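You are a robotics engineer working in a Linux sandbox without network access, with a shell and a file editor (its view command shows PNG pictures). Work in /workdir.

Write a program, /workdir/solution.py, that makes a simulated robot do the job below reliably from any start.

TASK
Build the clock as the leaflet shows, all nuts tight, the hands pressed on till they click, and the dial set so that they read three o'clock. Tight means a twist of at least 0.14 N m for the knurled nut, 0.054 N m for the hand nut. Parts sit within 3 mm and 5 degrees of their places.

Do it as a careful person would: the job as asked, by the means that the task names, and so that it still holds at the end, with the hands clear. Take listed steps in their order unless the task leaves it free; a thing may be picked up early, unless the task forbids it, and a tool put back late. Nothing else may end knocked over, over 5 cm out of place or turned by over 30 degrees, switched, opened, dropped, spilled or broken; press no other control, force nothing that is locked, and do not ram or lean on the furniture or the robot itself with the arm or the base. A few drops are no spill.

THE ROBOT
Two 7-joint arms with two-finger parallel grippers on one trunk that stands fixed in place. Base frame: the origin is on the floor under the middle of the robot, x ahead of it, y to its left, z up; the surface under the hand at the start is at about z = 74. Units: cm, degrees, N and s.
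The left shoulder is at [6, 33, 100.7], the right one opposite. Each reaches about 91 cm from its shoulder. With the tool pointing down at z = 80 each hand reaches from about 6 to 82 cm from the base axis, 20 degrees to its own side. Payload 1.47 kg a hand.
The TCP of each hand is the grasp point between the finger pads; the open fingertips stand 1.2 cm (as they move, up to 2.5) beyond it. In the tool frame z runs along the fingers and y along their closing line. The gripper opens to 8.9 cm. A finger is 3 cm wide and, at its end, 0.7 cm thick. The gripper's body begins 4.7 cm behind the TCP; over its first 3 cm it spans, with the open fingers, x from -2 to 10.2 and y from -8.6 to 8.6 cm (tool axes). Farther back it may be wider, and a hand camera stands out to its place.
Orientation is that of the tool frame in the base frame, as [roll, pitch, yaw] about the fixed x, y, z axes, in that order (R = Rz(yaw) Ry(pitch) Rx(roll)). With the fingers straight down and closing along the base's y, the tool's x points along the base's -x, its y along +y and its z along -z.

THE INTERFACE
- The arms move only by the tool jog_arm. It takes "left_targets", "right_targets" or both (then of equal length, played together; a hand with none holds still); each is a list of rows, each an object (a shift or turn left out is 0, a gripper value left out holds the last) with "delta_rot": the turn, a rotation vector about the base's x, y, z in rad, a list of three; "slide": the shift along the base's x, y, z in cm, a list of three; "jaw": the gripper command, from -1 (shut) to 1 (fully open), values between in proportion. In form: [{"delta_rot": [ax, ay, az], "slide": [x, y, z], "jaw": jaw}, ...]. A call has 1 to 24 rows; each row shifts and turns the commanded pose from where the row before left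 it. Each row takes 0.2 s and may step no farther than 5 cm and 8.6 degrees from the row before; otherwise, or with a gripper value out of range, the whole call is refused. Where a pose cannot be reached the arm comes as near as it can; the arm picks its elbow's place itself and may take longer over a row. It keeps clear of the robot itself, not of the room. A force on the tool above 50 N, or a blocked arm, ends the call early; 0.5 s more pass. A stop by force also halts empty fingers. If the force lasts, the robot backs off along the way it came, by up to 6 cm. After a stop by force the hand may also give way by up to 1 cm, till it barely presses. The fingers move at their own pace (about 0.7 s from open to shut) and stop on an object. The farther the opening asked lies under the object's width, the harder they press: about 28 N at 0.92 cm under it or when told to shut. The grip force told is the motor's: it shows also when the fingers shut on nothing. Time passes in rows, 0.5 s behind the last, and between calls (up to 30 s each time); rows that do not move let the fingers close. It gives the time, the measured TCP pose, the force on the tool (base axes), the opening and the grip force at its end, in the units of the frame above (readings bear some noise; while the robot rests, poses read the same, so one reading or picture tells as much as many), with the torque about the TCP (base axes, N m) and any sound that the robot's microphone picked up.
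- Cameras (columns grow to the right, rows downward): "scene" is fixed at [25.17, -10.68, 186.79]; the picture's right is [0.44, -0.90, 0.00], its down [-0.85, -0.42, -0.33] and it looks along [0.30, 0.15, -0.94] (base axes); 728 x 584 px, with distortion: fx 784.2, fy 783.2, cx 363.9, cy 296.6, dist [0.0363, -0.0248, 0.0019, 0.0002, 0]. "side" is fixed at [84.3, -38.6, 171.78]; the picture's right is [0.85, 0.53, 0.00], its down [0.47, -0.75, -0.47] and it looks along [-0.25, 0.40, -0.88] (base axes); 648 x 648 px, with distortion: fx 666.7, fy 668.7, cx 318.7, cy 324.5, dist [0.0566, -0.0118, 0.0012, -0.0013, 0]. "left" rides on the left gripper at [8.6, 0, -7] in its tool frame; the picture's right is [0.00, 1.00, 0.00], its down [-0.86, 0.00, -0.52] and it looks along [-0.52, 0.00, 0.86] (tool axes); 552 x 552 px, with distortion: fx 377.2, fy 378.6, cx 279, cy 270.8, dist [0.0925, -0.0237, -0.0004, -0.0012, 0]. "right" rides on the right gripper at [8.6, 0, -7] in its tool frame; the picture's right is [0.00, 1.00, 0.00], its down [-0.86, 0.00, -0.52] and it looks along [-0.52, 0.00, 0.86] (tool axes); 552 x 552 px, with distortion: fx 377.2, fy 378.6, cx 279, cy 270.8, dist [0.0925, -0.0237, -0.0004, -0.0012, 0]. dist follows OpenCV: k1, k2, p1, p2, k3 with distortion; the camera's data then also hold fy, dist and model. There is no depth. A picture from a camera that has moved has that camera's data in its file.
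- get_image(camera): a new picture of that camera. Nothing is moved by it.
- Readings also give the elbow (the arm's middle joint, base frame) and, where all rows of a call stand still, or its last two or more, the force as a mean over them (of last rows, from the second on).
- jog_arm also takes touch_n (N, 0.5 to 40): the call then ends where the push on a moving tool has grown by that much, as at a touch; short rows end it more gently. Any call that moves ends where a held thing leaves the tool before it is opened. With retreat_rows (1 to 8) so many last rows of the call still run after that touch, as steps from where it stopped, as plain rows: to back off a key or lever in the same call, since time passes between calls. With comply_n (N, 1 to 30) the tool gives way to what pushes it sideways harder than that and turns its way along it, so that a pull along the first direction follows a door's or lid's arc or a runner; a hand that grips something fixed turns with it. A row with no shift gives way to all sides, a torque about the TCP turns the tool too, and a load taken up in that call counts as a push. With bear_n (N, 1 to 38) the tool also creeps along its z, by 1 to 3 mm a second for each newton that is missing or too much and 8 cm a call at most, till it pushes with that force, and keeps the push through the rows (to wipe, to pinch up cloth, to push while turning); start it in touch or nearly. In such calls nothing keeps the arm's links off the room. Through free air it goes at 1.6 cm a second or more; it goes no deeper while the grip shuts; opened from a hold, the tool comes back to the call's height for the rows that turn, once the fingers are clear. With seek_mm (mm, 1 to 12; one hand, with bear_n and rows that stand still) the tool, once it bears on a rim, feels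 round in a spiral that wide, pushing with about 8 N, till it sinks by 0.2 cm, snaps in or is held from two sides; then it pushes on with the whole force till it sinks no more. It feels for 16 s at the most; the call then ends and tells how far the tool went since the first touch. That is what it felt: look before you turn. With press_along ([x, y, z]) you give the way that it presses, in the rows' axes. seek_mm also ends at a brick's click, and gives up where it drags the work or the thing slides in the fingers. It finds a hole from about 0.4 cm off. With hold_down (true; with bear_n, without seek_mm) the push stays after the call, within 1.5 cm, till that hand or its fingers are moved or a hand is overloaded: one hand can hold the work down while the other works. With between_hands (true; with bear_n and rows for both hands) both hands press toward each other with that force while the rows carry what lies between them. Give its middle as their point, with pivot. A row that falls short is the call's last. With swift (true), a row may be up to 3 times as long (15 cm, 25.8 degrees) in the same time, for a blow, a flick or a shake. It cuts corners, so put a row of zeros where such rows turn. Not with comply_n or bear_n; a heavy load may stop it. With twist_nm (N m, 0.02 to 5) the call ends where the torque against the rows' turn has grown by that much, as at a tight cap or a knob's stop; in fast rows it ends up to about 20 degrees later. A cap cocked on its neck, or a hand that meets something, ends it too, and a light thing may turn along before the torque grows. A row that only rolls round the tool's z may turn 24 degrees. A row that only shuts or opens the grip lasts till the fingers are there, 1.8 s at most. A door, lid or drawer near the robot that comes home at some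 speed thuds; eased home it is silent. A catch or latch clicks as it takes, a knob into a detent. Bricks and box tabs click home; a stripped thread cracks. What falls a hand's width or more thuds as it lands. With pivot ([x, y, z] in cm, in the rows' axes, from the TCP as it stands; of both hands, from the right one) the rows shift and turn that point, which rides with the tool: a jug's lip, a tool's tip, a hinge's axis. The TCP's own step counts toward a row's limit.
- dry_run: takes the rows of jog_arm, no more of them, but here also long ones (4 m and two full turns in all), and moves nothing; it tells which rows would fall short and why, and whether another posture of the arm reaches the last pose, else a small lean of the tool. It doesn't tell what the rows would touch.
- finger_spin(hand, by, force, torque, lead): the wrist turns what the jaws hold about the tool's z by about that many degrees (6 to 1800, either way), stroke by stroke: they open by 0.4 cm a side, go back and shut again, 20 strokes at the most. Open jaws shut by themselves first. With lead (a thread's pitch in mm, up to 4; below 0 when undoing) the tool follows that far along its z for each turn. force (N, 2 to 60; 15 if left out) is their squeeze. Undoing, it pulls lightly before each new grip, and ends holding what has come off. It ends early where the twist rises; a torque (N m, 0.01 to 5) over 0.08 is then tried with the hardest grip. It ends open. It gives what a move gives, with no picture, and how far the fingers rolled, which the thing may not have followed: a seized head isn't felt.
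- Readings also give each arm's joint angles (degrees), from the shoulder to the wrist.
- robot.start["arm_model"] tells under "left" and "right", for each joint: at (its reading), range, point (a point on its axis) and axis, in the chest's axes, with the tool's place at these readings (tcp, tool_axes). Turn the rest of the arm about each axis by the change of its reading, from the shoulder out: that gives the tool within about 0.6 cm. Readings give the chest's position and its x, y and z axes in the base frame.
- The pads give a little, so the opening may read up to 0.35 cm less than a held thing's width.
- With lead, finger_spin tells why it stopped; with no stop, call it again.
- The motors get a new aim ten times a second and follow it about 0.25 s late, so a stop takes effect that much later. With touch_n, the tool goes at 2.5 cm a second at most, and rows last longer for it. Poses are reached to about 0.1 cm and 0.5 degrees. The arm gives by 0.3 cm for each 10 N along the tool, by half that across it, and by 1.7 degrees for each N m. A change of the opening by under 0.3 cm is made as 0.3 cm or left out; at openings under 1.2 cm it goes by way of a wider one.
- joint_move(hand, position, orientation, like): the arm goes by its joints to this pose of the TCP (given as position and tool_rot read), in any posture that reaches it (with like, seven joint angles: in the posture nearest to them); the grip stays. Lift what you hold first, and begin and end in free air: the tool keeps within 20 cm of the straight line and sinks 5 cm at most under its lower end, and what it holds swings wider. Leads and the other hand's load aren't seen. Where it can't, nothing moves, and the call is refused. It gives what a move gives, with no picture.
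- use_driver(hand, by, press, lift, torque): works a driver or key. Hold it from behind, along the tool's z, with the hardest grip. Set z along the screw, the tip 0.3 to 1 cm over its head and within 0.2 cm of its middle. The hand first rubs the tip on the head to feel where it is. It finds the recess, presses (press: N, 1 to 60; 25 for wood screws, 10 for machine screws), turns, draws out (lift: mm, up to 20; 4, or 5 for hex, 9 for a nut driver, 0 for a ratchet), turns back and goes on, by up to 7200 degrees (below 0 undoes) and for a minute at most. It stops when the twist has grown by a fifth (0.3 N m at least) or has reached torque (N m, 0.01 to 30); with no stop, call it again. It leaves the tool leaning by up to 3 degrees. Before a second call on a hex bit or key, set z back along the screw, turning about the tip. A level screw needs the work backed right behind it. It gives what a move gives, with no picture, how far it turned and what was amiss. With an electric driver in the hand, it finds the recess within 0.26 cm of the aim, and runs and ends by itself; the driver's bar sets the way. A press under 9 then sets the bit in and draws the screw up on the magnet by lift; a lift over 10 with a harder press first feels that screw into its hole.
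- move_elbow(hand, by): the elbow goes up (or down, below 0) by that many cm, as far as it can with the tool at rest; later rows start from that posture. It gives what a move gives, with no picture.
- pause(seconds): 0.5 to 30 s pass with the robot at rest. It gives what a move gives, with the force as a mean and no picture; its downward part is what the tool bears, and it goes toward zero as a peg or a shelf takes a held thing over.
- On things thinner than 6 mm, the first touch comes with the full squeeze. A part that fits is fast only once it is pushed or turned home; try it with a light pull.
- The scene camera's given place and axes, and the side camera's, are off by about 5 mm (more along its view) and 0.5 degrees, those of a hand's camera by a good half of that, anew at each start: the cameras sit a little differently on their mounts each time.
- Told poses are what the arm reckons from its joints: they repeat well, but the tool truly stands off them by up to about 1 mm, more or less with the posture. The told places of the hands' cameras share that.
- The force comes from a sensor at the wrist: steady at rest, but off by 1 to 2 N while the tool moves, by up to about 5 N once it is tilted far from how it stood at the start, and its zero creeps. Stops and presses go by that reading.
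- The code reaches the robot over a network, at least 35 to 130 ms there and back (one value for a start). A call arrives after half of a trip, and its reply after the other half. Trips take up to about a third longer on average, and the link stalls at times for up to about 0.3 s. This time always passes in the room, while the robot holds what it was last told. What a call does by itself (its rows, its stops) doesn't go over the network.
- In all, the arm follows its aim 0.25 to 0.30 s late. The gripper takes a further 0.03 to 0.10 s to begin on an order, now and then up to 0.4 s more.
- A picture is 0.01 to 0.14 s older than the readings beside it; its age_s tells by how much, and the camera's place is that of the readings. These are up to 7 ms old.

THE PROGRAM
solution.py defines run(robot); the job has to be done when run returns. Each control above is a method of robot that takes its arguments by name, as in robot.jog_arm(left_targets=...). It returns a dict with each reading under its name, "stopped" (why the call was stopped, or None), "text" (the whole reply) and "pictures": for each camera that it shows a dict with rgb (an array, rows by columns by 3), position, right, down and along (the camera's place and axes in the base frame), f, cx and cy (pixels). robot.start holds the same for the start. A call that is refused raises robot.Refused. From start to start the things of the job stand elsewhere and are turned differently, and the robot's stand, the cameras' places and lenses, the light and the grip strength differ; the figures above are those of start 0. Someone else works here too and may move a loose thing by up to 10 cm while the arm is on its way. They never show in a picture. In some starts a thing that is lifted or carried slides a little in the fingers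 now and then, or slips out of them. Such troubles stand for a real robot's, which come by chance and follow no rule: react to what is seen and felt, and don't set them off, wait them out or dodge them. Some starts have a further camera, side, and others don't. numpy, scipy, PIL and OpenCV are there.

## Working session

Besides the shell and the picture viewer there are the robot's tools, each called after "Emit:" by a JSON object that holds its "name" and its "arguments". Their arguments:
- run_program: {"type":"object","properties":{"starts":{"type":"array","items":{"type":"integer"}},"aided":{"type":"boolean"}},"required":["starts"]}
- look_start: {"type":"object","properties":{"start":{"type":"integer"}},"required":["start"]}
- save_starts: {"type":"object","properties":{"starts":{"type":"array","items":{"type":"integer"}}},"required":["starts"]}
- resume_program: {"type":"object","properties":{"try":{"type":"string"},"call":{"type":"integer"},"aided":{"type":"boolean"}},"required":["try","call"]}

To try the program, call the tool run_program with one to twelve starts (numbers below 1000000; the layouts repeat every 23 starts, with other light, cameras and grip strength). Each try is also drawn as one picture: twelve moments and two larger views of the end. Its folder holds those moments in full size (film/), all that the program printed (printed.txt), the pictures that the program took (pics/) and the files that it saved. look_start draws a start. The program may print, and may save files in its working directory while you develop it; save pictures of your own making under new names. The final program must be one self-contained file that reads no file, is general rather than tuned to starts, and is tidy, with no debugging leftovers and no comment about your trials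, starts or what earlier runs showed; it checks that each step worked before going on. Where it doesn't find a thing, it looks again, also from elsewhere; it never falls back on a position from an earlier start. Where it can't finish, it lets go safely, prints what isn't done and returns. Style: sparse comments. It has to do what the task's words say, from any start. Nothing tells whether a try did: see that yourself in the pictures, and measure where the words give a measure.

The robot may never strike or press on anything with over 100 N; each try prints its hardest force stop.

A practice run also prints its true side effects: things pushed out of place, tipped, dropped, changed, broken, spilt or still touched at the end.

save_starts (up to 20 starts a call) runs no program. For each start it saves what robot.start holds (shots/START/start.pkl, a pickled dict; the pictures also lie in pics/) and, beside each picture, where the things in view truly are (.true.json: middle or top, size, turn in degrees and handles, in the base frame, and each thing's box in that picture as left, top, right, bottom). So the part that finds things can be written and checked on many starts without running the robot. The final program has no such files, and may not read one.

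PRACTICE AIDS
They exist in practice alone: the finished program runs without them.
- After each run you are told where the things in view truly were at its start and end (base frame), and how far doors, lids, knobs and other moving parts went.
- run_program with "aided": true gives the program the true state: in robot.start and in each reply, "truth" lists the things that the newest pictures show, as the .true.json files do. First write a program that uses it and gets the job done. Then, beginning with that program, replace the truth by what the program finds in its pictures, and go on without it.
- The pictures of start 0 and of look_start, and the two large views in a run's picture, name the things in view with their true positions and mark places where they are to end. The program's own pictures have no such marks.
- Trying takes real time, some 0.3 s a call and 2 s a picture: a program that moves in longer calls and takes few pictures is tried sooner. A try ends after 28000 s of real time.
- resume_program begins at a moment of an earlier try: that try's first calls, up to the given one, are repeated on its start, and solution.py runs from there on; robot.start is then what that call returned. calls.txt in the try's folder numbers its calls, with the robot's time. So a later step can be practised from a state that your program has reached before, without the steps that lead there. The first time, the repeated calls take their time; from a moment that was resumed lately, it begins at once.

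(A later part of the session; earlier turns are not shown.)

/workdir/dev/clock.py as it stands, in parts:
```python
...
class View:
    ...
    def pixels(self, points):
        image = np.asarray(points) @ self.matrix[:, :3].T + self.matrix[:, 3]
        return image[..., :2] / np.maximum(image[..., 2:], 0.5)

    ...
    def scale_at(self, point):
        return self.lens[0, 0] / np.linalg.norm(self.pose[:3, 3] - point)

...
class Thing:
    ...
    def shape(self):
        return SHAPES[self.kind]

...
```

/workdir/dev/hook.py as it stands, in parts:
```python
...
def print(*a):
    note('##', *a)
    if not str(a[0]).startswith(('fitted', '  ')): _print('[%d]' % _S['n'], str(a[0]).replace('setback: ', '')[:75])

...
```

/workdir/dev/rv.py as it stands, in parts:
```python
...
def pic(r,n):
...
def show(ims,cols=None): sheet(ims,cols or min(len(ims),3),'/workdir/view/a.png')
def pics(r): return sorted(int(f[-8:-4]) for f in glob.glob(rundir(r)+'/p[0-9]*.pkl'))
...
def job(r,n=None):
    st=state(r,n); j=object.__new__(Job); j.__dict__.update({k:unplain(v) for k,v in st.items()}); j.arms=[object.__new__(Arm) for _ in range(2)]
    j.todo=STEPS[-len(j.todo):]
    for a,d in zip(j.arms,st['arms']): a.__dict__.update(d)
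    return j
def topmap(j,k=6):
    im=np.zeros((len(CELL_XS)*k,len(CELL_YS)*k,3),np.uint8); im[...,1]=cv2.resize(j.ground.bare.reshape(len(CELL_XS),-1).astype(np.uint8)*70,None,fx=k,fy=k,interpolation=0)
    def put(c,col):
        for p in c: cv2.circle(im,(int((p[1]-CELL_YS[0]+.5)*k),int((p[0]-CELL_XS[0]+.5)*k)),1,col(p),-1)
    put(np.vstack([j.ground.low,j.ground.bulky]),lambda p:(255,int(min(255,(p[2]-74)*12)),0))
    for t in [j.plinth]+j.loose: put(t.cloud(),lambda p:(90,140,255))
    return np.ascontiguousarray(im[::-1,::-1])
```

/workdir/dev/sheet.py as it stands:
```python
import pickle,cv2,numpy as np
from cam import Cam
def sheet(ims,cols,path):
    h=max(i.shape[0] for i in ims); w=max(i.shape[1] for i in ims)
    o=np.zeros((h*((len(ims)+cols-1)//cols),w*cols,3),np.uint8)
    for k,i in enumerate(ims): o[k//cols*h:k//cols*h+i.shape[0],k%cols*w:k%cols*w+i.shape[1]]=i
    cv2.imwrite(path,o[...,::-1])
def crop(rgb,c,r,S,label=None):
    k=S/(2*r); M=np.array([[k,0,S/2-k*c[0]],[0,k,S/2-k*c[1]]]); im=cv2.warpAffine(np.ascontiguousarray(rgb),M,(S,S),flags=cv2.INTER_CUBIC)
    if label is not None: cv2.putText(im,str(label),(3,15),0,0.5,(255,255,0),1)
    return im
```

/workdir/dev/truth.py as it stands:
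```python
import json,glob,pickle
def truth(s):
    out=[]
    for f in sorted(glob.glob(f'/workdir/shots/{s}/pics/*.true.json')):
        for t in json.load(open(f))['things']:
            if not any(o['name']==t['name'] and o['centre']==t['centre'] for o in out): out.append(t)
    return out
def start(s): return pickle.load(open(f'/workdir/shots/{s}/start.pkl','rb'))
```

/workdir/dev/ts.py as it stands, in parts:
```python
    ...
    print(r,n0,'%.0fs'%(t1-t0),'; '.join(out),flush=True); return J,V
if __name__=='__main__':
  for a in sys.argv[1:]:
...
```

Emit:
{"name": "run_program", "arguments": {"starts": [92,94,95,97,100,102,104,114], "aided": true}}

```text
start 92: the program ran to its end; ended at 2343 s after 1557 calls; force stops 0; side effects: none; picture: runs/025_start92/film.png
truly, at the start (base frame, cm): clock plinth middle [57.6, 6.3, 79.7], turned -91.0 degrees; spring barrel middle [64.1, 54.3, 76.1], turned -141.0 degrees; centre wheel middle [41.7, 37.5, 77.1], turned -121.0 degrees; copper wheel middle [44.0, 13.1, 76.1], turned -89.0 degrees; escape wheel middle [64.1, 29.0, 76.1], turned -151.0 degrees; clock anchor middle [72.6, 54.0, 76.1], turned -81.0 degrees; front plate middle [71.4, -2.4, 74.8], turned -100.0 degrees; chapter ring middle [67.5, -21.4, 75.5], turned -131.0 degrees; clock bell middle [71.9, 12.7, 74.9], turned -38.0 degrees; knurled nut middle [74.2, 22.5, 74.6], turned 59.0 degrees; knurled nut middle [50.4, -39.2, 74.6], turned 80.0 degrees; hour hand middle [72.0, 31.4, 74.5], turned 134.0 degrees; minute hand middle [59.0, 24.7, 74.5], turned -8.0 degrees; hand nut middle [54.5, -31.0, 74.5], turned 37.0 degrees; knurled nut middle [59.6, -35.7, 74.6], turned -17.0 degrees; plate rest middle [50.1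, -18.5, 74.7], turned -90.0 degrees
truly, at the end (base frame, cm): clock plinth middle [57.1, 6.5, 79.7], turned -89.0 degrees; spring barrel middle [55.4, 10.0, 78.6], turned -9.0 degrees; centre wheel middle [55.6, 6.5, 78.6], turned -28.0 degrees; copper wheel middle [53.6, 4.2, 78.6], turned 113.0 degrees; escape wheel middle [54.8, 1.8, 78.6], turned -98.0 degrees; clock anchor middle [57.2, 1.9, 78.6], turned -95.0 degrees; front plate middle [55.5, 6.4, 81.6], turned -89.0 degrees; chapter ring middle [55.5, 6.4, 82.1], turned -88.0 degrees; clock bell middle [61.4, 15.3, 79.5], turned -126.0 degrees; knurled nut middle [55.7, -1.3, 82.4], turned -139.0 degrees; knurled nut middle [61.3, 15.4, 81.6], turned -72.0 degrees; hour hand middle [55.6, 4.9, 83.0], turned -88.0 degrees; minute hand middle [58.0, 6.5, 84.0], turned 92.0 degrees; hand nut middle [54.4, -31.0, 74.5], turned 38.0 degrees; knurled nut middle [55.4, 14.3, 82.4], turned -75.0 degrees; wheel board middle [47.1, 37.8, 75.2], turned -88.0 degrees
truly, parts that move: casket lid turns from 0 (shut) to 100 (open) degrees: -0 at the start, -0 to -0 on the way, -0 at the end
[39] TEST drop of the barrel
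[107] TEST drop of the centre wheel
[172] TEST drop of the copper wheel
[244] TEST drop of the escape wheel
[336] TEST drop of the anchor
[419] TEST drop of the front plate
[491] TEST drop of the knurled nut
[567] TEST drop of the knurled nut
[675] the knurled nut does not lie still
[723] TEST drop of the knurled nut
[853] TEST drop of the minute hand
[901] the minute hand does not lie still
[948] the minute hand does not lie still
[996] the minute hand does not lie still
[1046] the fingers missed the minute hand
[1126] the minute hand does not click home
[1197] the minute hand does not click home
[1268] the minute hand does not click home
[1339] the minute hand does not click home
[1410] the minute hand does not click home
[1481] the minute hand does not click home
[1553] the minute hand does not click home
[1557] not done: minute hand, hand nut
calls 1557 pics 467 sim 2343s cpu 331s mem 337MB

start 94: the program ran to its end; ended at 1183 s after 705 calls; force stops 0; side effects: none; picture: runs/025_start94/film.png
truly, at the start (base frame, cm): clock plinth middle [57.6, 3.5, 79.7], turned -90.0 degrees; spring barrel middle [68.9, 21.3, 76.1], turned -95.0 degrees; centre wheel middle [70.4, 43.7, 76.1], turned 28.0 degrees; copper wheel middle [42.9, -6.9, 76.1], turned -16.0 degrees; escape wheel middle [73.0, 36.4, 76.1], turned -153.0 degrees; clock anchor middle [66.9, 34.7, 76.1], turned -113.0 degrees; front plate middle [42.7, -38.4, 75.6], turned 116.0 degrees; chapter ring middle [68.4, -28.2, 75.5], turned -120.0 degrees; clock bell middle [39.2, 8.8, 74.9], turned -12.0 degrees; knurled nut middle [69.7, -5.3, 74.6], turned -21.0 degrees; knurled nut middle [42.5, 3.2, 74.6], turned 161.0 degrees; hour hand middle [45.9, 10.0, 74.5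], turned -75.0 degrees; minute hand middle [39.7, 42.6, 74.5], turned 8.0 degrees; hand nut middle [65.1, -12.8, 74.5], turned -142.0 degrees; knurled nut middle [34.2, -10.5, 74.6], turned 5.0 degrees; plate rest middle [47.5, -28.1, 74.7], turned -104.0 degrees
truly, at the end (base frame, cm): clock plinth middle [57.6, 3.4, 79.7], turned -90.0 degrees; spring barrel middle [56.1, 7.0, 78.6], turned -146.0 degrees; centre wheel middle [56.1, 3.4, 78.6], turned 123.0 degrees; copper wheel middle [54.1, 1.2, 78.6], turned 34.0 degrees; escape wheel middle [55.1, -1.3, 78.6], turned 157.0 degrees; clock anchor middle [48.9, 8.8, 75.0], turned -6.0 degrees; front plate middle [42.7, -38.4, 75.6], turned 116.0 degrees; chapter ring middle [68.4, -28.2, 75.5], turned -120.0 degrees; clock bell middle [39.0, 9.0, 74.9], turned -9.0 degrees; knurled nut middle [69.7, -5.3, 74.6], turned -21.0 degrees; knurled nut middle [42.5, 3.2, 74.6], turned 161.0 degrees; hour hand middle [45.9, 10.0, 74.5], turned -75.0 degrees; minute hand middle [39.7, 42.6, 74.5], turned 8.0 degrees; hand nut middle [65.1, -12.8, 74.5], turned -142.0 degrees; knurled nut middle [34.2, -10.5, 74.6], turned 5.0 degrees; plate rest middle [47.5, -28.1, 74.7], turned -104.0 degrees
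truly, parts that move: casket lid turns from 0 (shut) to 100 (open) degrees: -0 at the start, -0 to -0 on the way, -0 at the end
[63] TEST drop of the centre wheel
[185] TEST drop of the anchor
[237] the anchor is not where it was seen
[289] the anchor cannot be grasped where it lies
[328] the anchor is not where it was seen
[376] no anchor is to be seen
[428] the anchor cannot be grasped where it lies
[467] the anchor is not where it was seen
[515] no anchor is to be seen
[567] the anchor cannot be grasped where it lies
[606] the anchor is not where it was seen
[653] the anchor is not where it was seen
[701] no anchor is to be seen
[705] not done: anchor, front plate, knurled nut, knurled nut, bell, knurled nut,
calls 705 pics 243 sim 1183s cpu 277s mem 327MB

start 95: the program ran to its end; ended at 1209 s after 639 calls; force stops 5, the hardest at 174 N; side effects: none; picture: runs/025_start95/film.png
truly, at the start (base frame, cm): clock plinth middle [62.1, -2.7, 79.7], turned -90.0 degrees; spring barrel middle [72.6, 42.7, 76.1], turned -170.0 degrees; centre wheel middle [73.7, 2.9, 76.1], turned 92.0 degrees; copper wheel middle [64.9, 45.7, 76.1], turned -84.0 degrees; escape wheel middle [80.1, 36.8, 76.1], turned -137.0 degrees; clock anchor middle [63.8, 32.7, 77.1], turned 100.0 degrees; front plate middle [70.1, -38.3, 75.7], turned -8.0 degrees; chapter ring middle [69.1, -27.1, 75.5], turned -84.0 degrees; clock bell middle [45.5, 19.8, 74.9], turned -69.0 degrees; knurled nut middle [74.7, 18.0, 74.6], turned 81.0 degrees; hour hand middle [73.8, 28.4, 74.5], turned -17.0 degrees; minute hand middle [78.3, 23.9, 74.5], turned 88.0 degrees; hand nut middle [45.4, 1.5, 74.5], turned 169.0 degrees; knurled nut middle [45.7, -33.3, 74.6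], turned 83.0 degrees; plate rest middle [55.9, -30.3, 74.7], turned -70.0 degrees; ring rest middle [69.1, -27.1, 74.7], turned -70.0 degrees
truly, at the end (base frame, cm): clock plinth middle [62.1, -2.7, 79.7], turned -90.0 degrees; spring barrel middle [60.6, 0.7, 78.6], turned -165.0 degrees; centre wheel middle [60.6, -2.7, 78.6], turned 13.0 degrees; copper wheel middle [58.6, -4.9, 78.6], turned -31.0 degrees; escape wheel middle [85.2, 25.6, 75.8], turned -16.0 degrees; clock anchor middle [63.8, 32.7, 77.1], turned 100.0 degrees; front plate middle [70.1, -38.3, 75.7], turned -8.0 degrees; chapter ring middle [69.1, -27.1, 75.5], turned -84.0 degrees; clock bell middle [45.5, 19.8, 74.9], turned -69.0 degrees; knurled nut middle [74.7, 18.0, 74.6], turned 81.0 degrees; hour hand middle [73.8, 28.4, 74.5], turned -17.0 degrees; minute hand middle [78.0, 23.7, 74.5], turned 80.0 degrees; hand nut middle [45.4, 1.5, 74.5], turned 169.0 degrees; knurled nut middle [45.7, -33.3, 74.6], turned 83.0 degrees; plate rest middle [55.9, -30.3, 74.7], turned -70.0 degrees; wheel board middle [61.1, 26.0, 75.2], turned -90.0 degrees
truly, parts that move: casket lid turns from 0 (shut) to 100 (open) degrees: -0 at the start, -0 to -0 on the way, -0 at the end
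[36] the fingers missed the barrel
[144] TEST drop of the copper wheel
[211] TEST drop of the escape wheel
[251] the escape wheel is not where it was seen
[291] the escape wheel is not where it was seen
[329] the left arm did not get through: stopped (left hand): the force on the too
[364] the left arm did not get through: stopped (left hand): the force on the too
[408] the escape wheel cannot be grasped where it lies
[444] the escape wheel cannot be grasped where it lies
[480] the left arm did not get through: stopped (left hand): the force on the too
[517] the escape wheel is not where it was seen
[565] the escape wheel cannot be grasped where it lies
[603] the left arm did not get through: stopped (left hand): the force on the too
[638] the left arm did not get through: stopped (left hand): the force on the too
[639] not done: escape wheel, anchor, front plate, knurled nut, knurled nut, bell
calls 639 pics 236 sim 1209s cpu 443s mem 324MB

start 97: the program ran to its end; ended at 1679 s after 1069 calls; force stops 0; side effects: none; picture: runs/025_start97/film.png
truly, at the start (base frame, cm): clock plinth middle [62.6, 8.5, 79.7], turned -90.0 degrees; spring barrel middle [68.2, 50.9, 76.1], turned 61.0 degrees; centre wheel middle [91.4, 36.0, 76.1], turned -140.0 degrees; copper wheel middle [53.9, 43.0, 77.1], turned -130.0 degrees; escape wheel middle [72.1, 30.9, 76.1], turned 31.0 degrees; clock anchor middle [47.2, 12.4, 76.1], turned -23.0 degrees; front plate middle [68.3, -37.1, 74.8], turned -39.0 degrees; chapter ring middle [71.2, -19.1, 75.5], turned -98.0 degrees; clock bell middle [76.1, 42.3, 74.9], turned 166.0 degrees; knurled nut middle [71.9, 36.5, 74.6], turned -24.0 degrees; knurled nut middle [62.2, -9.2, 74.6], turned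 149.0 degrees; hour hand middle [79.5, 34.7, 74.5], turned 125.0 degrees; minute hand middle [78.5, 15.5, 74.5], turned -94.0 degrees; hand nut middle [75.2, 25.6, 74.5], turned -125.0 degrees; knurled nut middle [45.2, 0.6, 74.6], turned 62.0 degrees; plate rest middle [55.1, -18.5, 74.7], turned -90.0 degrees
truly, at the end (base frame, cm): clock plinth middle [62.6, 8.5, 79.7], turned -90.0 degrees; spring barrel middle [61.1, 12.0, 78.6], turned -132.0 degrees; centre wheel middle [61.1, 8.5, 78.6], turned 158.0 degrees; copper wheel middle [59.1, 6.3, 78.6], turned -64.0 degrees; escape wheel middle [60.2, 3.7, 78.6], turned 41.0 degrees; clock anchor middle [62.6, 3.7, 78.6], turned -91.0 degrees; front plate middle [61.0, 8.4, 81.6], turned -90.0 degrees; chapter ring middle [71.2, -19.1, 75.5], turned -98.0 degrees; clock bell middle [67.2, 17.2, 79.5], turned 81.0 degrees; knurled nut middle [61.1, 16.3, 81.8], turned -103.0 degrees; knurled nut middle [66.3, 13.2, 77.1], turned 147.0 degrees; hour hand middle [79.5, 34.7, 74.5], turned 125.0 degrees; minute hand middle [78.5, 15.5, 74.5], turned -94.0 degrees; hand nut middle [74.6, 26.4, 74.5], turned -123.0 degrees; knurled nut middle [61.0, 0.7, 82.4], turned 93.0 degrees; wheel board middle [58.6, 34.4, 75.2], turned -98.0 degrees
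truly, parts that move: casket lid turns from 0 (shut) to 100 (open) degrees: -0 at the start, -0 to -0 on the way, -0 at the end
[39] TEST drop of the barrel
[107] TEST drop of the centre wheel
[178] TEST drop of the copper wheel
[251] TEST drop of the escape wheel
[292] the escape wheel is not where it was seen
[466] TEST drop of the knurled nut
[535] TEST drop of the bell
[571] the bell cannot be grasped where it lies
[647] TEST drop of the knurled nut
[683] the knurled nut cannot be grasped where it lies
[717] the knurled nut cannot be grasped where it lies
[751] the knurled nut cannot be grasped where it lies
[785] the knurled nut cannot be grasped where it lies
[819] the knurled nut cannot be grasped where it lies
[865] no knurled nut is to be seen
[901] the knurled nut cannot be grasped where it lies
[935] the knurled nut cannot be grasped where it lies
[985] the knurled nut is not where it was seen
[1019] the knurled nut cannot be grasped where it lies
[1065] no knurled nut is to be seen
[1069] not done: knurled nut, chapter ring, hour hand, minute hand, hand nut
calls 1069 pics 382 sim 1679s cpu 331s mem 322MB

start 100: the program ran to its end; ended at 1475 s after 914 calls; force stops 0; side effects: none; picture: runs/025_start100/film.png
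truly, at the start (base frame, cm): clock plinth middle [38.2, -5.3, 79.7], turned 90.0 degrees; spring barrel middle [68.7, 19.9, 76.1], turned 50.0 degrees; centre wheel middle [58.7, 18.1, 77.1], turned 8.0 degrees; copper wheel middle [57.1, 8.1, 76.1], turned 83.0 degrees; escape wheel middle [86.1, 27.1, 76.1], turned -153.0 degrees; clock anchor middle [56.4, 47.0, 76.1], turned 139.0 degrees; front plate middle [63.1, -4.5, 74.8], turned -1.0 degrees; chapter ring middle [66.7, -31.0, 75.5], turned -107.0 degrees; clock bell middle [71.5, 31.1, 74.9], turned 131.0 degrees; knurled nut middle [72.9, 46.1, 74.6], turned -9.0 degrees; knurled nut middle [72.1, 4.5, 74.6], turned 127.0 degrees; hour hand middle [65.0, 4.2, 74.5], turned 171.0 degrees; minute hand middle [66.0, 42.6, 74.5], turned -28.0 degrees; hand nut middle [67.1, -12.1, 74.5], turned 102.0 degrees; knurled nut middle [50.2, -10.5, 74.6], turned -86.0 degrees; wheel board middle [56.1, 26.0, 75.2], turned -90.0 degrees
truly, at the end (base frame, cm): clock plinth middle [38.2, -5.3, 79.7], turned 89.0 degrees; spring barrel middle [39.7, -8.8, 78.6], turned 28.0 degrees; centre wheel middle [39.7, -5.4, 78.6], turned -83.0 degrees; copper wheel middle [41.8, -3.2, 78.6], turned 11.0 degrees; escape wheel middle [40.6, -0.7, 78.6], turned -162.0 degrees; clock anchor middle [38.2, -0.6, 78.6], turned 89.0 degrees; front plate middle [39.8, -5.3, 81.6], turned 89.0 degrees; chapter ring middle [39.8, -5.3, 82.1], turned 89.0 degrees; clock bell middle [33.7, -14.0, 79.5], turned -173.0 degrees; knurled nut middle [39.6, -13.1, 82.4], turned 16.0 degrees; knurled nut middle [33.6, -14.1, 81.6], turned -157.0 degrees; hour hand middle [39.7, -3.8, 83.0], turned 90.0 degrees; minute hand middle [37.3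, -5.3, 84.0], turned 88.0 degrees; hand nut middle [39.7, -5.3, 85.6], turned 123.0 degrees; knurled nut middle [39.8, 2.5, 82.4], turned 169.0 degrees; plate rest middle [50.1, -28.5, 74.7], turned -90.0 degrees
truly, parts that move: casket lid turns from 0 (shut) to 100 (open) degrees: -0 at the start, -0 to -0 on the way, -0 at the end
[39] TEST drop of the barrel
[226] the anchor slipped out of the fingers
[316] TEST drop of the front plate
[411] TEST drop of the knurled nut
[480] TEST drop of the bell
[599] TEST drop of the hour hand
[635] the hour hand cannot be grasped where it lies
[672] the hour hand is not where it was seen
[771] TEST drop of the minute hand
[812] the minute hand slipped out of the fingers
[914] the clock is built
calls 914 pics 272 sim 1475s cpu 161s mem 326MB

start 102: the program ran to its end; ended at 998 s after 555 calls; force stops 0; side effects: none; picture: runs/025_start102/film.png
truly, at the start (base frame, cm): clock plinth middle [57.3, -6.3, 79.7], turned -165.0 degrees; spring barrel middle [69.3, 44.3, 76.1], turned 95.0 degrees; centre wheel middle [75.6, 7.1, 76.1], turned 20.0 degrees; copper wheel middle [75.7, 29.6, 76.1], turned -101.0 degrees; escape wheel middle [36.5, 6.0, 76.1], turned -80.0 degrees; clock anchor middle [51.6, 18.8, 76.1], turned -86.0 degrees; front plate middle [44.3, -37.5, 74.8], turned 140.0 degrees; chapter ring middle [60.3, -29.6, 75.5], turned -111.0 degrees; clock bell middle [84.6, 33.0, 74.9], turned -19.0 degrees; knurled nut middle [76.6, 40.0, 74.6], turned -60.0 degrees; knurled nut middle [71.5, -31.7, 74.6], turned 118.0 degrees; hour hand middle [44.6, 15.3, 74.5], turned -113.0 degrees; minute hand middle [41.1, 43.3, 74.5], turned 5.0 degrees; hand nut middle [75.9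, -33.6, 74.5], turned 46.0 degrees; knurled nut middle [53.3, -44.4, 74.6], turned 85.0 degrees; plate rest middle [47.1, -26.4, 74.7], turned -97.0 degrees
truly, at the end (base frame, cm): clock plinth middle [57.3, -6.2, 79.7], turned -165.0 degrees; spring barrel middle [60.3, -3.9, 78.6], turned 38.0 degrees; centre wheel middle [57.1, 3.9, 75.7], turned -93.0 degrees; copper wheel middle [75.7, 29.6, 76.1], turned -101.0 degrees; escape wheel middle [36.5, 6.0, 76.1], turned -80.0 degrees; clock anchor middle [51.6, 18.8, 76.1], turned -86.0 degrees; front plate middle [44.3, -37.5, 74.8], turned 140.0 degrees; chapter ring middle [60.3, -29.6, 75.5], turned -111.0 degrees; clock bell middle [84.6, 33.0, 74.9], turned -19.0 degrees; knurled nut middle [76.6, 40.0, 74.6], turned -60.0 degrees; knurled nut middle [71.5, -31.7, 74.6], turned 118.0 degrees; hour hand middle [44.6, 15.3, 74.5], turned -113.0 degrees; minute hand middle [41.1, 43.3, 74.5], turned 5.0 degrees; hand nut middle [75.9, -33.6, 74.5], turned 46.0 degrees; knurled nut middle [53.3, -44.4, 74.6], turned 85.0 degrees; plate rest middle [47.1, -26.4, 74.7], turned -97.0 degrees
[39] TEST drop of the barrel
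[74] the barrel is not where it was seen
[140] TEST drop of the centre wheel
[176] the centre wheel cannot be grasped where it lies
[209] the centre wheel cannot be grasped where it lies
[242] the centre wheel cannot be grasped where it lies
[287] no centre wheel is to be seen
[323] the centre wheel cannot be grasped where it lies
[356] the centre wheel cannot be grasped where it lies
[390] the centre wheel cannot be grasped where it lies
[435] no centre wheel is to be seen
[471] the centre wheel cannot be grasped where it lies
[504] the centre wheel cannot be grasped where it lies
[551] no centre wheel is to be seen
[555] not done: centre wheel, copper wheel, escape wheel, anchor, front plate, kn
calls 555 pics 221 sim 998s cpu 349s mem 327MB

start 104: the program ran to its end; ended at 1961 s after 1270 calls; force stops 0; side effects: none; picture: runs/025_start104/film.png
truly, at the start (base frame, cm): clock plinth middle [56.1, 1.0, 79.7], turned -94.0 degrees; spring barrel middle [80.2, 36.4, 76.1], turned -81.0 degrees; centre wheel middle [57.8, 50.1, 76.1], turned -179.0 degrees; copper wheel middle [70.1, 8.3, 76.1], turned 31.0 degrees; escape wheel middle [38.4, 41.4, 76.1], turned 136.0 degrees; clock anchor middle [56.4, 27.2, 77.1], turned -52.0 degrees; front plate middle [63.5, -43.5, 74.8], turned -15.0 degrees; chapter ring middle [64.4, -22.7, 75.5], turned -124.0 degrees; clock bell middle [58.3, 35.0, 75.9], turned -7.0 degrees; knurled nut middle [44.5, 16.2, 74.6], turned 128.0 degrees; knurled nut middle [71.7, -6.0, 74.6], turned -142.0 degrees; hour hand middle [34.8, 23.7, 74.5], turned -57.0 degrees; minute hand middle [75.1, 30.3, 74.5], turned 68.0 degrees; hand nut middle [44.1, -14.9, 74.5], turned -14.0 degrees; knurled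 nut middle [70.7, -34.8, 74.6], turned 14.0 degrees; plate rest middle [50.1, -23.5, 74.7], turned -90.0 degrees
truly, at the end (base frame, cm): clock plinth middle [55.8, 0.8, 79.7], turned -96.0 degrees; spring barrel middle [54.6, 4.4, 78.6], turned 161.0 degrees; centre wheel middle [54.3, 0.9, 78.6], turned -123.0 degrees; copper wheel middle [52.1, -1.0, 78.6], turned 59.0 degrees; escape wheel middle [52.9, -3.6, 78.6], turned 65.0 degrees; clock anchor middle [55.4, -3.9, 78.6], turned -95.0 degrees; front plate middle [54.4, 1.0, 81.6], turned -96.0 degrees; chapter ring middle [54.3, 0.9, 82.2], turned -95.0 degrees; clock bell middle [61.1, 9.1, 79.5], turned 144.0 degrees; knurled nut middle [61.1, 9.1, 81.6], turned 179.0 degrees; knurled nut middle [55.0, 8.7, 82.4], turned 71.0 degrees; hour hand middle [54.1, -0.6, 83.0], turned -96.0 degrees; minute hand middle [56.7, 0.7, 84.1], turned -96.0 degrees; hand nut middle [49.7, 0.0, 81.9], turned -6.0 degrees; knurled nut middle [53.5, -6.9, 82.4], turned 89.0 degrees; wheel board middle [57.5, 31.8, 75.2], turned -92.0 degrees
truly, parts that move: casket lid turns from 0 (shut) to 100 (open) degrees: -0 at the start, -0 to -0 on the way, -0 at the end
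[39] TEST drop of the barrel
[106] TEST drop of the centre wheel
[171] TEST drop of the copper wheel
[305] TEST drop of the anchor
[452] TEST drop of the knurled nut
[551] TEST drop of the bell
[666] TEST drop of the chapter ring
[767] TEST drop of the minute hand
[859] TEST drop of the hand nut
[895] the hand nut cannot be grasped where it lies
[928] the hand nut cannot be grasped where it lies
[972] the fingers missed the hand nut
[1011] the hand nut cannot be grasped where it lies
[1044] the hand nut cannot be grasped where it lies
[1077] the hand nut cannot be grasped where it lies
[1110] the hand nut cannot be grasped where it lies
[1147] the hand nut is not where it was seen
[1183] the hand nut cannot be grasped where it lies
[1227] the hand nut cannot be grasped where it lies
[1266] the hand nut cannot be grasped where it lies
[1270] not done: hand nut
calls 1270 pics 424 sim 1961s cpu 253s mem 327MB

start 114: the program ran to its end; ended at 1045 s after 568 calls; force stops 0; side effects: none; picture: runs/025_start114/film.png
truly, at the start (base frame, cm): clock plinth middle [58.6, 4.7, 79.7], turned -82.0 degrees; spring barrel middle [72.1, 33.2, 76.1], turned -160.0 degrees; centre wheel middle [60.8, 23.5, 77.1], turned -106.0 degrees; copper wheel middle [31.3, 14.2, 76.1], turned 124.0 degrees; escape wheel middle [70.0, 21.8, 76.1], turned -165.0 degrees; clock anchor middle [43.0, 13.2, 76.1], turned 96.0 degrees; front plate middle [51.5, -23.4, 76.0], turned -32.0 degrees; chapter ring middle [67.2, -23.9, 75.5], turned -86.0 degrees; clock bell middle [67.2, 51.5, 74.9], turned -124.0 degrees; knurled nut middle [41.1, 4.3, 74.6], turned 30.0 degrees; knurled nut middle [41.8, -2.7, 74.6], turned 145.0 degrees; hour hand middle [40.1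, 43.8, 74.5], turned 172.0 degrees; minute hand middle [54.2, 48.9, 74.5], turned -146.0 degrees; hand nut middle [73.7, 6.5, 74.5], turned -102.0 degrees; knurled nut middle [56.0, -38.1, 74.6], turned 153.0 degrees; plate rest middle [53.9, -26.7, 74.7], turned -72.0 degrees
truly, at the end (base frame, cm): clock plinth middle [58.6, 4.7, 79.7], turned -82.0 degrees; spring barrel middle [57.6, 8.8, 78.1], turned 103.0 degrees; centre wheel middle [60.8, 23.5, 77.1], turned -106.0 degrees; copper wheel middle [31.3, 14.2, 76.1], turned 124.0 degrees; escape wheel middle [70.0, 21.8, 76.1], turned -165.0 degrees; clock anchor middle [43.0, 13.2, 76.1], turned 96.0 degrees; front plate middle [51.5, -23.4, 76.0], turned -32.0 degrees; chapter ring middle [67.2, -23.9, 75.5], turned -86.0 degrees; clock bell middle [67.2, 51.5, 74.9], turned -124.0 degrees; knurled nut middle [41.1, 4.3, 74.6], turned 30.0 degrees; knurled nut middle [41.8, -2.7, 74.6], turned 145.0 degrees; hour hand middle [40.1, 43.8, 74.5], turned 172.0 degrees; minute hand middle [54.2, 48.9, 74.5], turned -146.0 degrees; hand nut middle [73.7, 6.5, 74.5], turned -102.0 degrees; knurled nut middle [56.0, -38.1, 74.6], turned 153.0 degrees; wheel board middle [56.1, 31.0, 75.2], turned -90.0 degrees
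truly, parts that move: casket lid turns from 0 (shut) to 100 (open) degrees: -0 at the start, -0 to -0 on the way, -0 at the end
[39] TEST drop of the barrel
[83] the barrel is not where it was seen
[135] the barrel does not lie still
[183] the barrel is not where it was seen
[227] the barrel is not where it was seen
[275] the barrel is not where it was seen
[324] the fingers missed the barrel
[368] the barrel is not where it was seen
[411] the barrel cannot be grasped where it lies
[459] the fingers missed the barrel
[511] the barrel does not lie still
[564] the fingers missed the barrel
[568] not done: barrel, centre wheel, copper wheel, escape wheel, anchor, front p
calls 568 pics 213 sim 1045s cpu 282s mem 326MB
```

```bash
cd /workdir/dev; grep -E "STOP.*force|plan_pick|^track\(|   s0.*escape" ../runs/025_start95/trace.txt | tail -n +16 | sed "s/ J\[[^]]*\]//; s/  */ /g; s/(the readings.*//; s/\[ /[/g" | cut -c1-150 | head -40; cat > t17.py <<'E'
from rv import *
r='025_start95'
P=pics(r); print([n for n in P if 240<n<370])
j=job(r,325); m=topmap(j,5)
ims=[cv2.resize(pic(r,n).rgb,(420,420),interpolation=cv2.INTER_AREA) for n in (251,291)]
ims.append(cv2.resize(m[:420,:420] if m.shape[0]>=420 else np.pad(m,((0,420-m.shape[0]),(0,0),(0,0)))[:,:420],(420,420)))
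show(ims,3)
E
OMP_NUM_THREADS=1 python t17.py
```

```text
track(0.0s): True s0.67 copper wheel at [64.99 45.72 74. ] y0 t0 | err [0.09 0.02 0. ] y0.0 true tilt 0 foot 74.0
track(0.0s): True s0.61 copper wheel at [64.97 45.73 74. ] y0 t0 | err [0.07 0.03 0. ] y0.0 true tilt 0 foot 74.0
 s0.57 escape wheel at [80.22 36.75 74. ] y0 t0 | err [0.12 -0.05 0. ] y0.0 true tilt 0 foot 74.0
plan_pick(0.2s): cost 2.9 left direct True w1.2 pitch 0 lean 0
track(0.0s): True s0.63 copper wheel at [56.51 40.65 74. ] y0 t0 | err [0.11 -0.05 0. ] y0.0 true tilt 0 foot 74.0
track(0.0s): True s0.58 copper wheel at [56.48 40.65 74. ] y0 t0 | err [0.08 -0.05 0. ] y0.0 true tilt 0 foot 74.0
plan_pick(0.2s): cost 4.0 left direct True w1.2 pitch 10 lean 10
track(0.0s): True s0.60 escape wheel at [80.13 36.73 74. ] y0 t0 | err [0.03 -0.07 0. ] y0.0 true tilt 0 foot 74.0
track(0.0s): True s0.56 escape wheel at [80.09 36.71 74. ] y0 t0 | err [-0.01 -0.09 0. ] y0.0 true tilt 0 foot 74.0
 s0.25 escape wheel at [61.2 68.21 74.27] y-22 t28 | err [-18.11 30.81 0.02] y0.0 true tilt 1 foot 74.0
plan_pick(0.3s): cost 4.5 left direct True w1.2 pitch 10 lean 18
plan_pick(0.4s): None
 s0.31 escape wheel at [53.5 68.1 74.56] y19 t70 | err [-28.47 30.69 -0.8 ] y0.0 true tilt 1 foot 74.0
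plan_pick(0.2s): cost 7.7 left direct True w1.2 pitch -10 lean 60
plan_pick(0.4s): None
 s0.26 escape wheel at [66.53 67.83 74.42] y13 t45 | err [-15.04 30.86 -0.2 ] y0.0 true tilt 1 foot 74.0
plan_pick(0.3s): cost 6.1 left direct True w1.2 pitch 0 lean 45
plan_pick(0.4s): None
 .329 578s joint l0 p[52.53 59.17 100.61] F[-0.2 -1.5 0.6] w8.87 STOP stopped (left hand): the force on the tool passed its limit at 174 N 
 s0.29 escape wheel at [64.64 66.77 76.61] y-9 t113 | err [-17.34 30.37 -0.32] y0.0 true tilt 1 foot 74.0
plan_pick(0.2s): cost 24.1 left direct False w3.2 pitch 90 lean 23
plan_pick(0.4s): None
 .364 652s joint l0 p[55.79 62.7 100.86] F[-2.2 -4.1 1.1] w8.87 STOP stopped (left hand): the force on the tool passed its limit at 68 N 
plan_pick(0.4s): None
 s0.42 escape wheel at [56.6 5.51 75.62] y-95 t91 | err [-28.54 -18. -0.21] y0.0 true tilt 131 foot 72.7
plan_pick(0.3s): None
 s0.46 escape wheel at [64.68 67.12 74.49] y90 t55 | err [-15.42 32.04 -0.41] y0.0 true tilt 1 foot 74.0
plan_pick(0.3s): cost 9.3 left direct False w1.2 pitch 50 lean 13
 .480 886s joint l0 p[54.05 59.94 103.57] F[-2. -1.5 -0.6] w8.87 STOP stopped (left hand): the force on the tool passed its limit at 120 N 
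 s0.25 escape wheel at [57.54 68.12 74.17] y0 t17 | err [-22.38 30.73 0.08] y0.0 true tilt 1 foot 74.0
plan_pick(0.2s): cost 3.4 left direct True w1.2 pitch 0 lean 17
plan_pick(0.4s): None
plan_pick(0.4s): None
 s0.41 escape wheel at [64.43 67.21 74.47] y89 t52 | err [-15.6 32.07 -0.34] y0.0 true tilt 1 foot 74.0
plan_pick(0.3s): cost 9.1 left direct False w1.2 pitch 50 lean 2
 .603 1130s joint l0 p[58.01 59.96 103.38] F[-0.3 -6.7 -1.2] w8.87 STOP stopped (left hand): the force on the tool passed its limit at 110 N 
 s0.32 escape wheel at [53.33 67.06 76.14] y-179 t102 | err [-28.82 30.39 -0.39] y0.0 true tilt 1 foot 74.0
plan_pick(0.2s): cost 14.1 left direct False w3.2 pitch 70 lean 32
 .638 1205s joint l0 p[44.4 62.34 98.75] F[-1. -1.6 -0.3] w8.87 STOP stopped (left hand): the force on the tool passed its limit at 66 N 
[243, 245, 247, 251, 257, 259, 261, 263, 265, 267, 270, 272, 274, 276, 278, 280, 283, 285, 287, 291, 297, 299, 301, 303, 305, 307, 310, 312, 314, 316, 318, 320, 323, 325, 327, 332, 334, 336, 338, 340, 342, 345, 347, 349, 351, 353, 355, 358, 360, 362, 367, 369]
```

View /workdir/view/a.png

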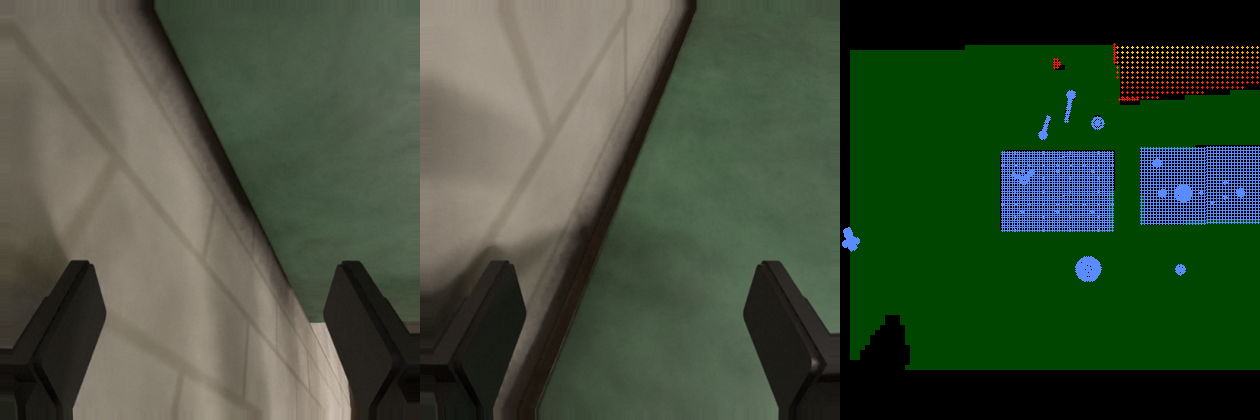

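```bash
cd /workdir/dev; cat > t22.py <<'E'
from rv import *
def closest(r,kind,lo,hi,at=None):
    best=None
    for n in pics(r):
        if lo<=n<=hi:
            v=pic(r,n); C=[t for t in v.T if t['kind']==kind and (at is None or np.linalg.norm(np.subtract(t['centre'][:2],at))<3)]
            if not C: continue
            t=C[0]; u=v.pixels(np.array(t['centre']))
            if (u>60).all() and u[0]<492 and u[1]<400 and v.clear[int(u[1]),int(u[0])]:
                s=v.scale_at(t['centre'])
                if best is None or s>best[0]: best=(s,v,t,n)
    s,v,t,n=best; print(r,n,t['centre'],t['tilt'],t['yaw'])
    return crop(v.rgb,v.pixels(np.array(t['centre'])),7*s,400,'%s %d'%(r[4:],n))
if __name__=='__main__':
  show([closest('025_start94','anchor',200,330),closest('025_start97','knurled nut',660,730,(66.3,13.2)),closest('025_start102','centre wheel',150,250),closest('025_start104','hand nut',870,975),closest('025_start114','barrel',50,140),closest('025_start92','minute hand',870,1000)],3)
E
OMP_NUM_THREADS=1 python t22.py
```

```text
025_start94 224 [69.5, 11.6, 75.1] 86 -44.0
025_start97 679 [66.3, 13.3, 77.1] 0 147.0
025_start102 240 [57.1, 3.9, 75.7] 124 -93.0
025_start104 893 [49.7, 0.0, 81.9] 12 -6.0
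025_start114 115 [57.6, 8.8, 78.1] 120 103.0
025_start92 948 [34.9, 10.6, 74.5] 180 -89.0
```

View /workdir/view/a.png

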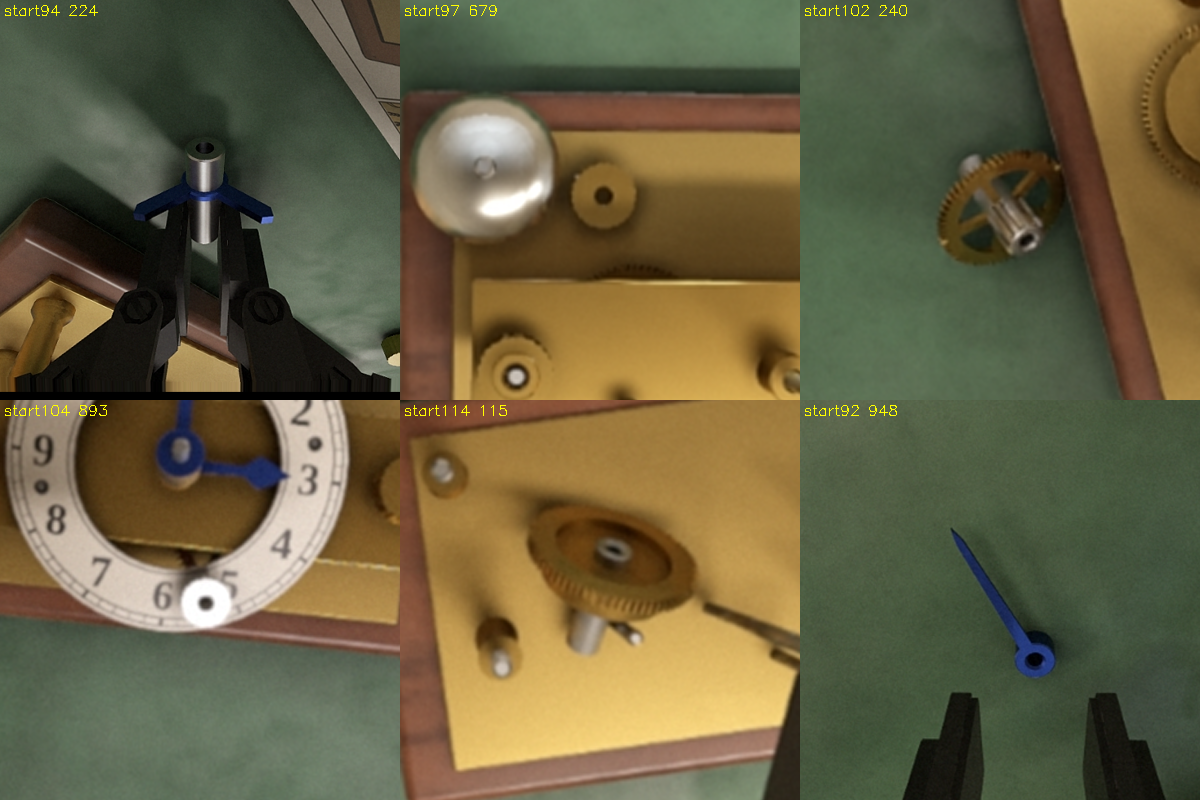

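```bash
cd /workdir/dev; cat > tk.sh <<'E'
#!/bin/bash
# tk.sh run from to kind : decisions only
awk -v a=$2 -v b=$3 '/^   \.[0-9]+ /{n=substr($1,2)+0} n>=a&&n<=b{print n" "$0}' /workdir/runs/$1/trace.txt | grep -E "plan_pick|track\(|search_clock|setback|gauge|lower|feel_for|inspect|   s0.*$4|STOP" | sed "s/ J\[[^]]*\]//; s/'//g; s/\[ */[/g; s/ *\]/]/g; s/  */ /g; s/([0-9.]*s)//; s/$4 at //; s/true tilt/T/; s/ foot.*//; s/stopped.*hand)//" | cut -c1-${5:-115}
E
chmod +x tk.sh; ./tk.sh 025_start94 186 430 anchor; echo; ./tk.sh 025_start114 40 330 barrel
```

```text
215 s0.53 [68.16 9.89 74.59] y-44 t86 | err [0.07 -0.1 0.09] y-0.7 T 86
215 plan_pick: cost 25.8 left direct False w1.2 pitch 80 lean 6
218 track: True s0.53 [68.11 9.92 74.61] y-43 t86 | err [0.04 -0.09 0.09] y0.2 T 86
220 track: True s0.46 [68.12 9.92 74.61] y-43 t86 | err [0.04 -0.08 0.1] y-0.1 T 86
233 plan_pick: cost 3.0 left direct True w1.2 pitch 0 lean 0
237 ## setback: the anchor is not where it was seen
273 search_clock: s0.35 [49.09 6.54 75.18] y-61 t86 | err [-0.14 -0.17 0.54] y-55.4 T 86
285 feel_for: False
285 plan_pick: cost 15.0 right direct False w0.5 pitch 70 lean 17
289 track: False s0.43 [49.2 6.68 74.61] y-47 t86 | err [0. -0.04 0.06] y-41.2 T 86
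289 plan_pick: None
289 ## setback: the anchor cannot be grasped where it lies
319 s0.35 [46.11 12.23 75.61] y155 t104 | err [-2.56 1.3 0.47] y160.9 T 86
325 search_clock: None
325 plan_pick: cost 13.3 left direct False w0.5 pitch 70 lean 44
328 ## setback: the anchor is not where it was seen
364 search_clock: None
376 feel_for: False
376 ## setback: no anchor is to be seen
412 search_clock: s0.34 [49.11 6.55 75.18] y-61 t86 | err [-0.13 -0.16 0.55] y-55.2 T 86
424 feel_for: False
424 plan_pick: cost 15.1 right direct False w0.5 pitch 70 lean 17
428 track: False s0.45 [49.19 6.63 74.52] y-48 t86 | err [0.01 -0.09 -0.04] y-41.6 T 86
428 plan_pick: None
428 ## setback: the anchor cannot be grasped where it lies

69 s0.27 [78.49 -5.26 76.78] y178 t102 | err [22.94 -13.93 -1.76] y0.0 T 120
75 search_clock: None
75 plan_pick: cost 31.5 right direct False w5.4 pitch 130 lean 28
79 track: False s0.30 [80.98 -5.86 76.76] y180 t95 | err [21.3 -14.46 -1.52] y0.0 T 120
79 plan_pick: cost 12.3 right direct False w1.2 pitch -50 lean 45
83 ## setback: the barrel is not where it was seen
113 s0.36 [77.75 -15.48 76.54] y2 t74 | err [22.17 -24.18 -0.99] y0.0 T 120
119 search_clock: None
119 plan_pick: cost 16.5 right direct False w5.4 pitch 90 lean 16
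123 track: False s0.51 [79.72 -15.55 76.72] y4 t91 | err [20.02 -24.43 -1.4] y0.0 T 120
123 plan_pick: cost 10.7 right direct False w1.2 pitch 60 lean 42
127 track: False s0.35 [77.86 -16. 75.85] y-10 t48 | err [21.79 -25.18 -0.86] y0.0 T 120
127 plan_pick: cost 13.3 right direct False w1.2 pitch 80 lean 32
131 track: False s0.51 [79.58 -15.52 76.78] y9 t102 | err [19.92 -24.43 -1.76] y0.0 T 120
131 plan_pick: cost 13.7 right direct False w1.2 pitch 90 lean 12
135 track: False s0.28 [77.89 -14.74 76.43] y2 t69 | err [22.22 -23.19 -0.91] y0.0 T 120
135 ## setback: the barrel does not lie still
165 s0.40 [79.58 -15.66 76.76] y1 t110 | err [20.01 -24.48 -2.06] y0.0 T 120
171 search_clock: None
171 plan_pick: cost 14.2 right direct False w1.2 pitch 90 lean 20
175 track: False s0.40 [77.23 -15.22 75.77] y3 t46 | err [21.14 -23.93 -0.88] y0.0 T 120
175 plan_pick: cost 12.1 right direct False w1.2 pitch 70 lean 24
179 track: False s0.40 [79.64 -15.42 76.76] y0 t95 | err [19.95 -24.31 -1.53] y0.0 T 120
179 plan_pick: cost 12.3 right direct False w1.2 pitch 70 lean 29
183 ## setback: the barrel is not where it was seen
213 s0.33 [79.56 -8.24 76.78] y-25 t104 | err [19.94 -16.77 -1.82] y0.0 T 120
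219 search_clock: None
219 plan_pick: cost 13.6 right direct False w1.2 pitch 90 lean 14
223 track: False s0.32 [77.03 -8.23 76.06] y9 t55 | err [21.15 -17. -0.83] y0.0 T 120
223 plan_pick: cost 13.8 right direct False w5.4 pitch 80 lean 25
227 ## setback: the barrel is not where it was seen
257 s0.34 [77.79 -13.77 76.57] y2 t76 | err [22.22 -22.46 -1.03] y0.0 T 120
263 search_clock: None
263 plan_pick: cost 16.6 right direct False w5.4 pitch 100 lean 24
267 track: True s0.42 [78.68 -13.69 76.63] y2 t80 | err [23.15 -22.39 -1.12] y0.0 T 120
269 track: False s0.30 [78.73 -13.62 76.78] y-1 t99 | err [23.21 -22.42 -1.64] y0.0 T 120
269 plan_pick: cost 30.2 right direct False w5.4 pitch 120 lean 21
273 track: True s0.46 [78.56 -13.61 76.78] y1 t99 | err [23.04 -22.33 -1.65] y0.0 T 120
275 ## setback: the barrel is not where it was seen
305 s0.38 [78.46 -13.07 76.36] y0 t66 | err [22.78 -21.87 -0.87] y0.0 T 120
311 search_clock: None
311 plan_pick: cost 14.4 right direct False w5.4 pitch 80 lean 14
315 track: False s0.53 [78.82 -13.73 76.78] y2 t106 | err [23.24 -22.43 -1.88] y0.0 T 120
315 plan_pick: cost 29.0 right direct False w5.4 pitch 120 lean 14
319 track: True s0.33 [78.82 -13.57 76.78] y2 t106 | err [23.23 -22.27 -1.91] y0.0 T 120
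321 track: True s0.32 [78.85 -13.66 76.79] y1 t103 | err [23.3 -22.39 -1.79] y0.0 T 120
324 ## setback: the fingers missed the barrel
```

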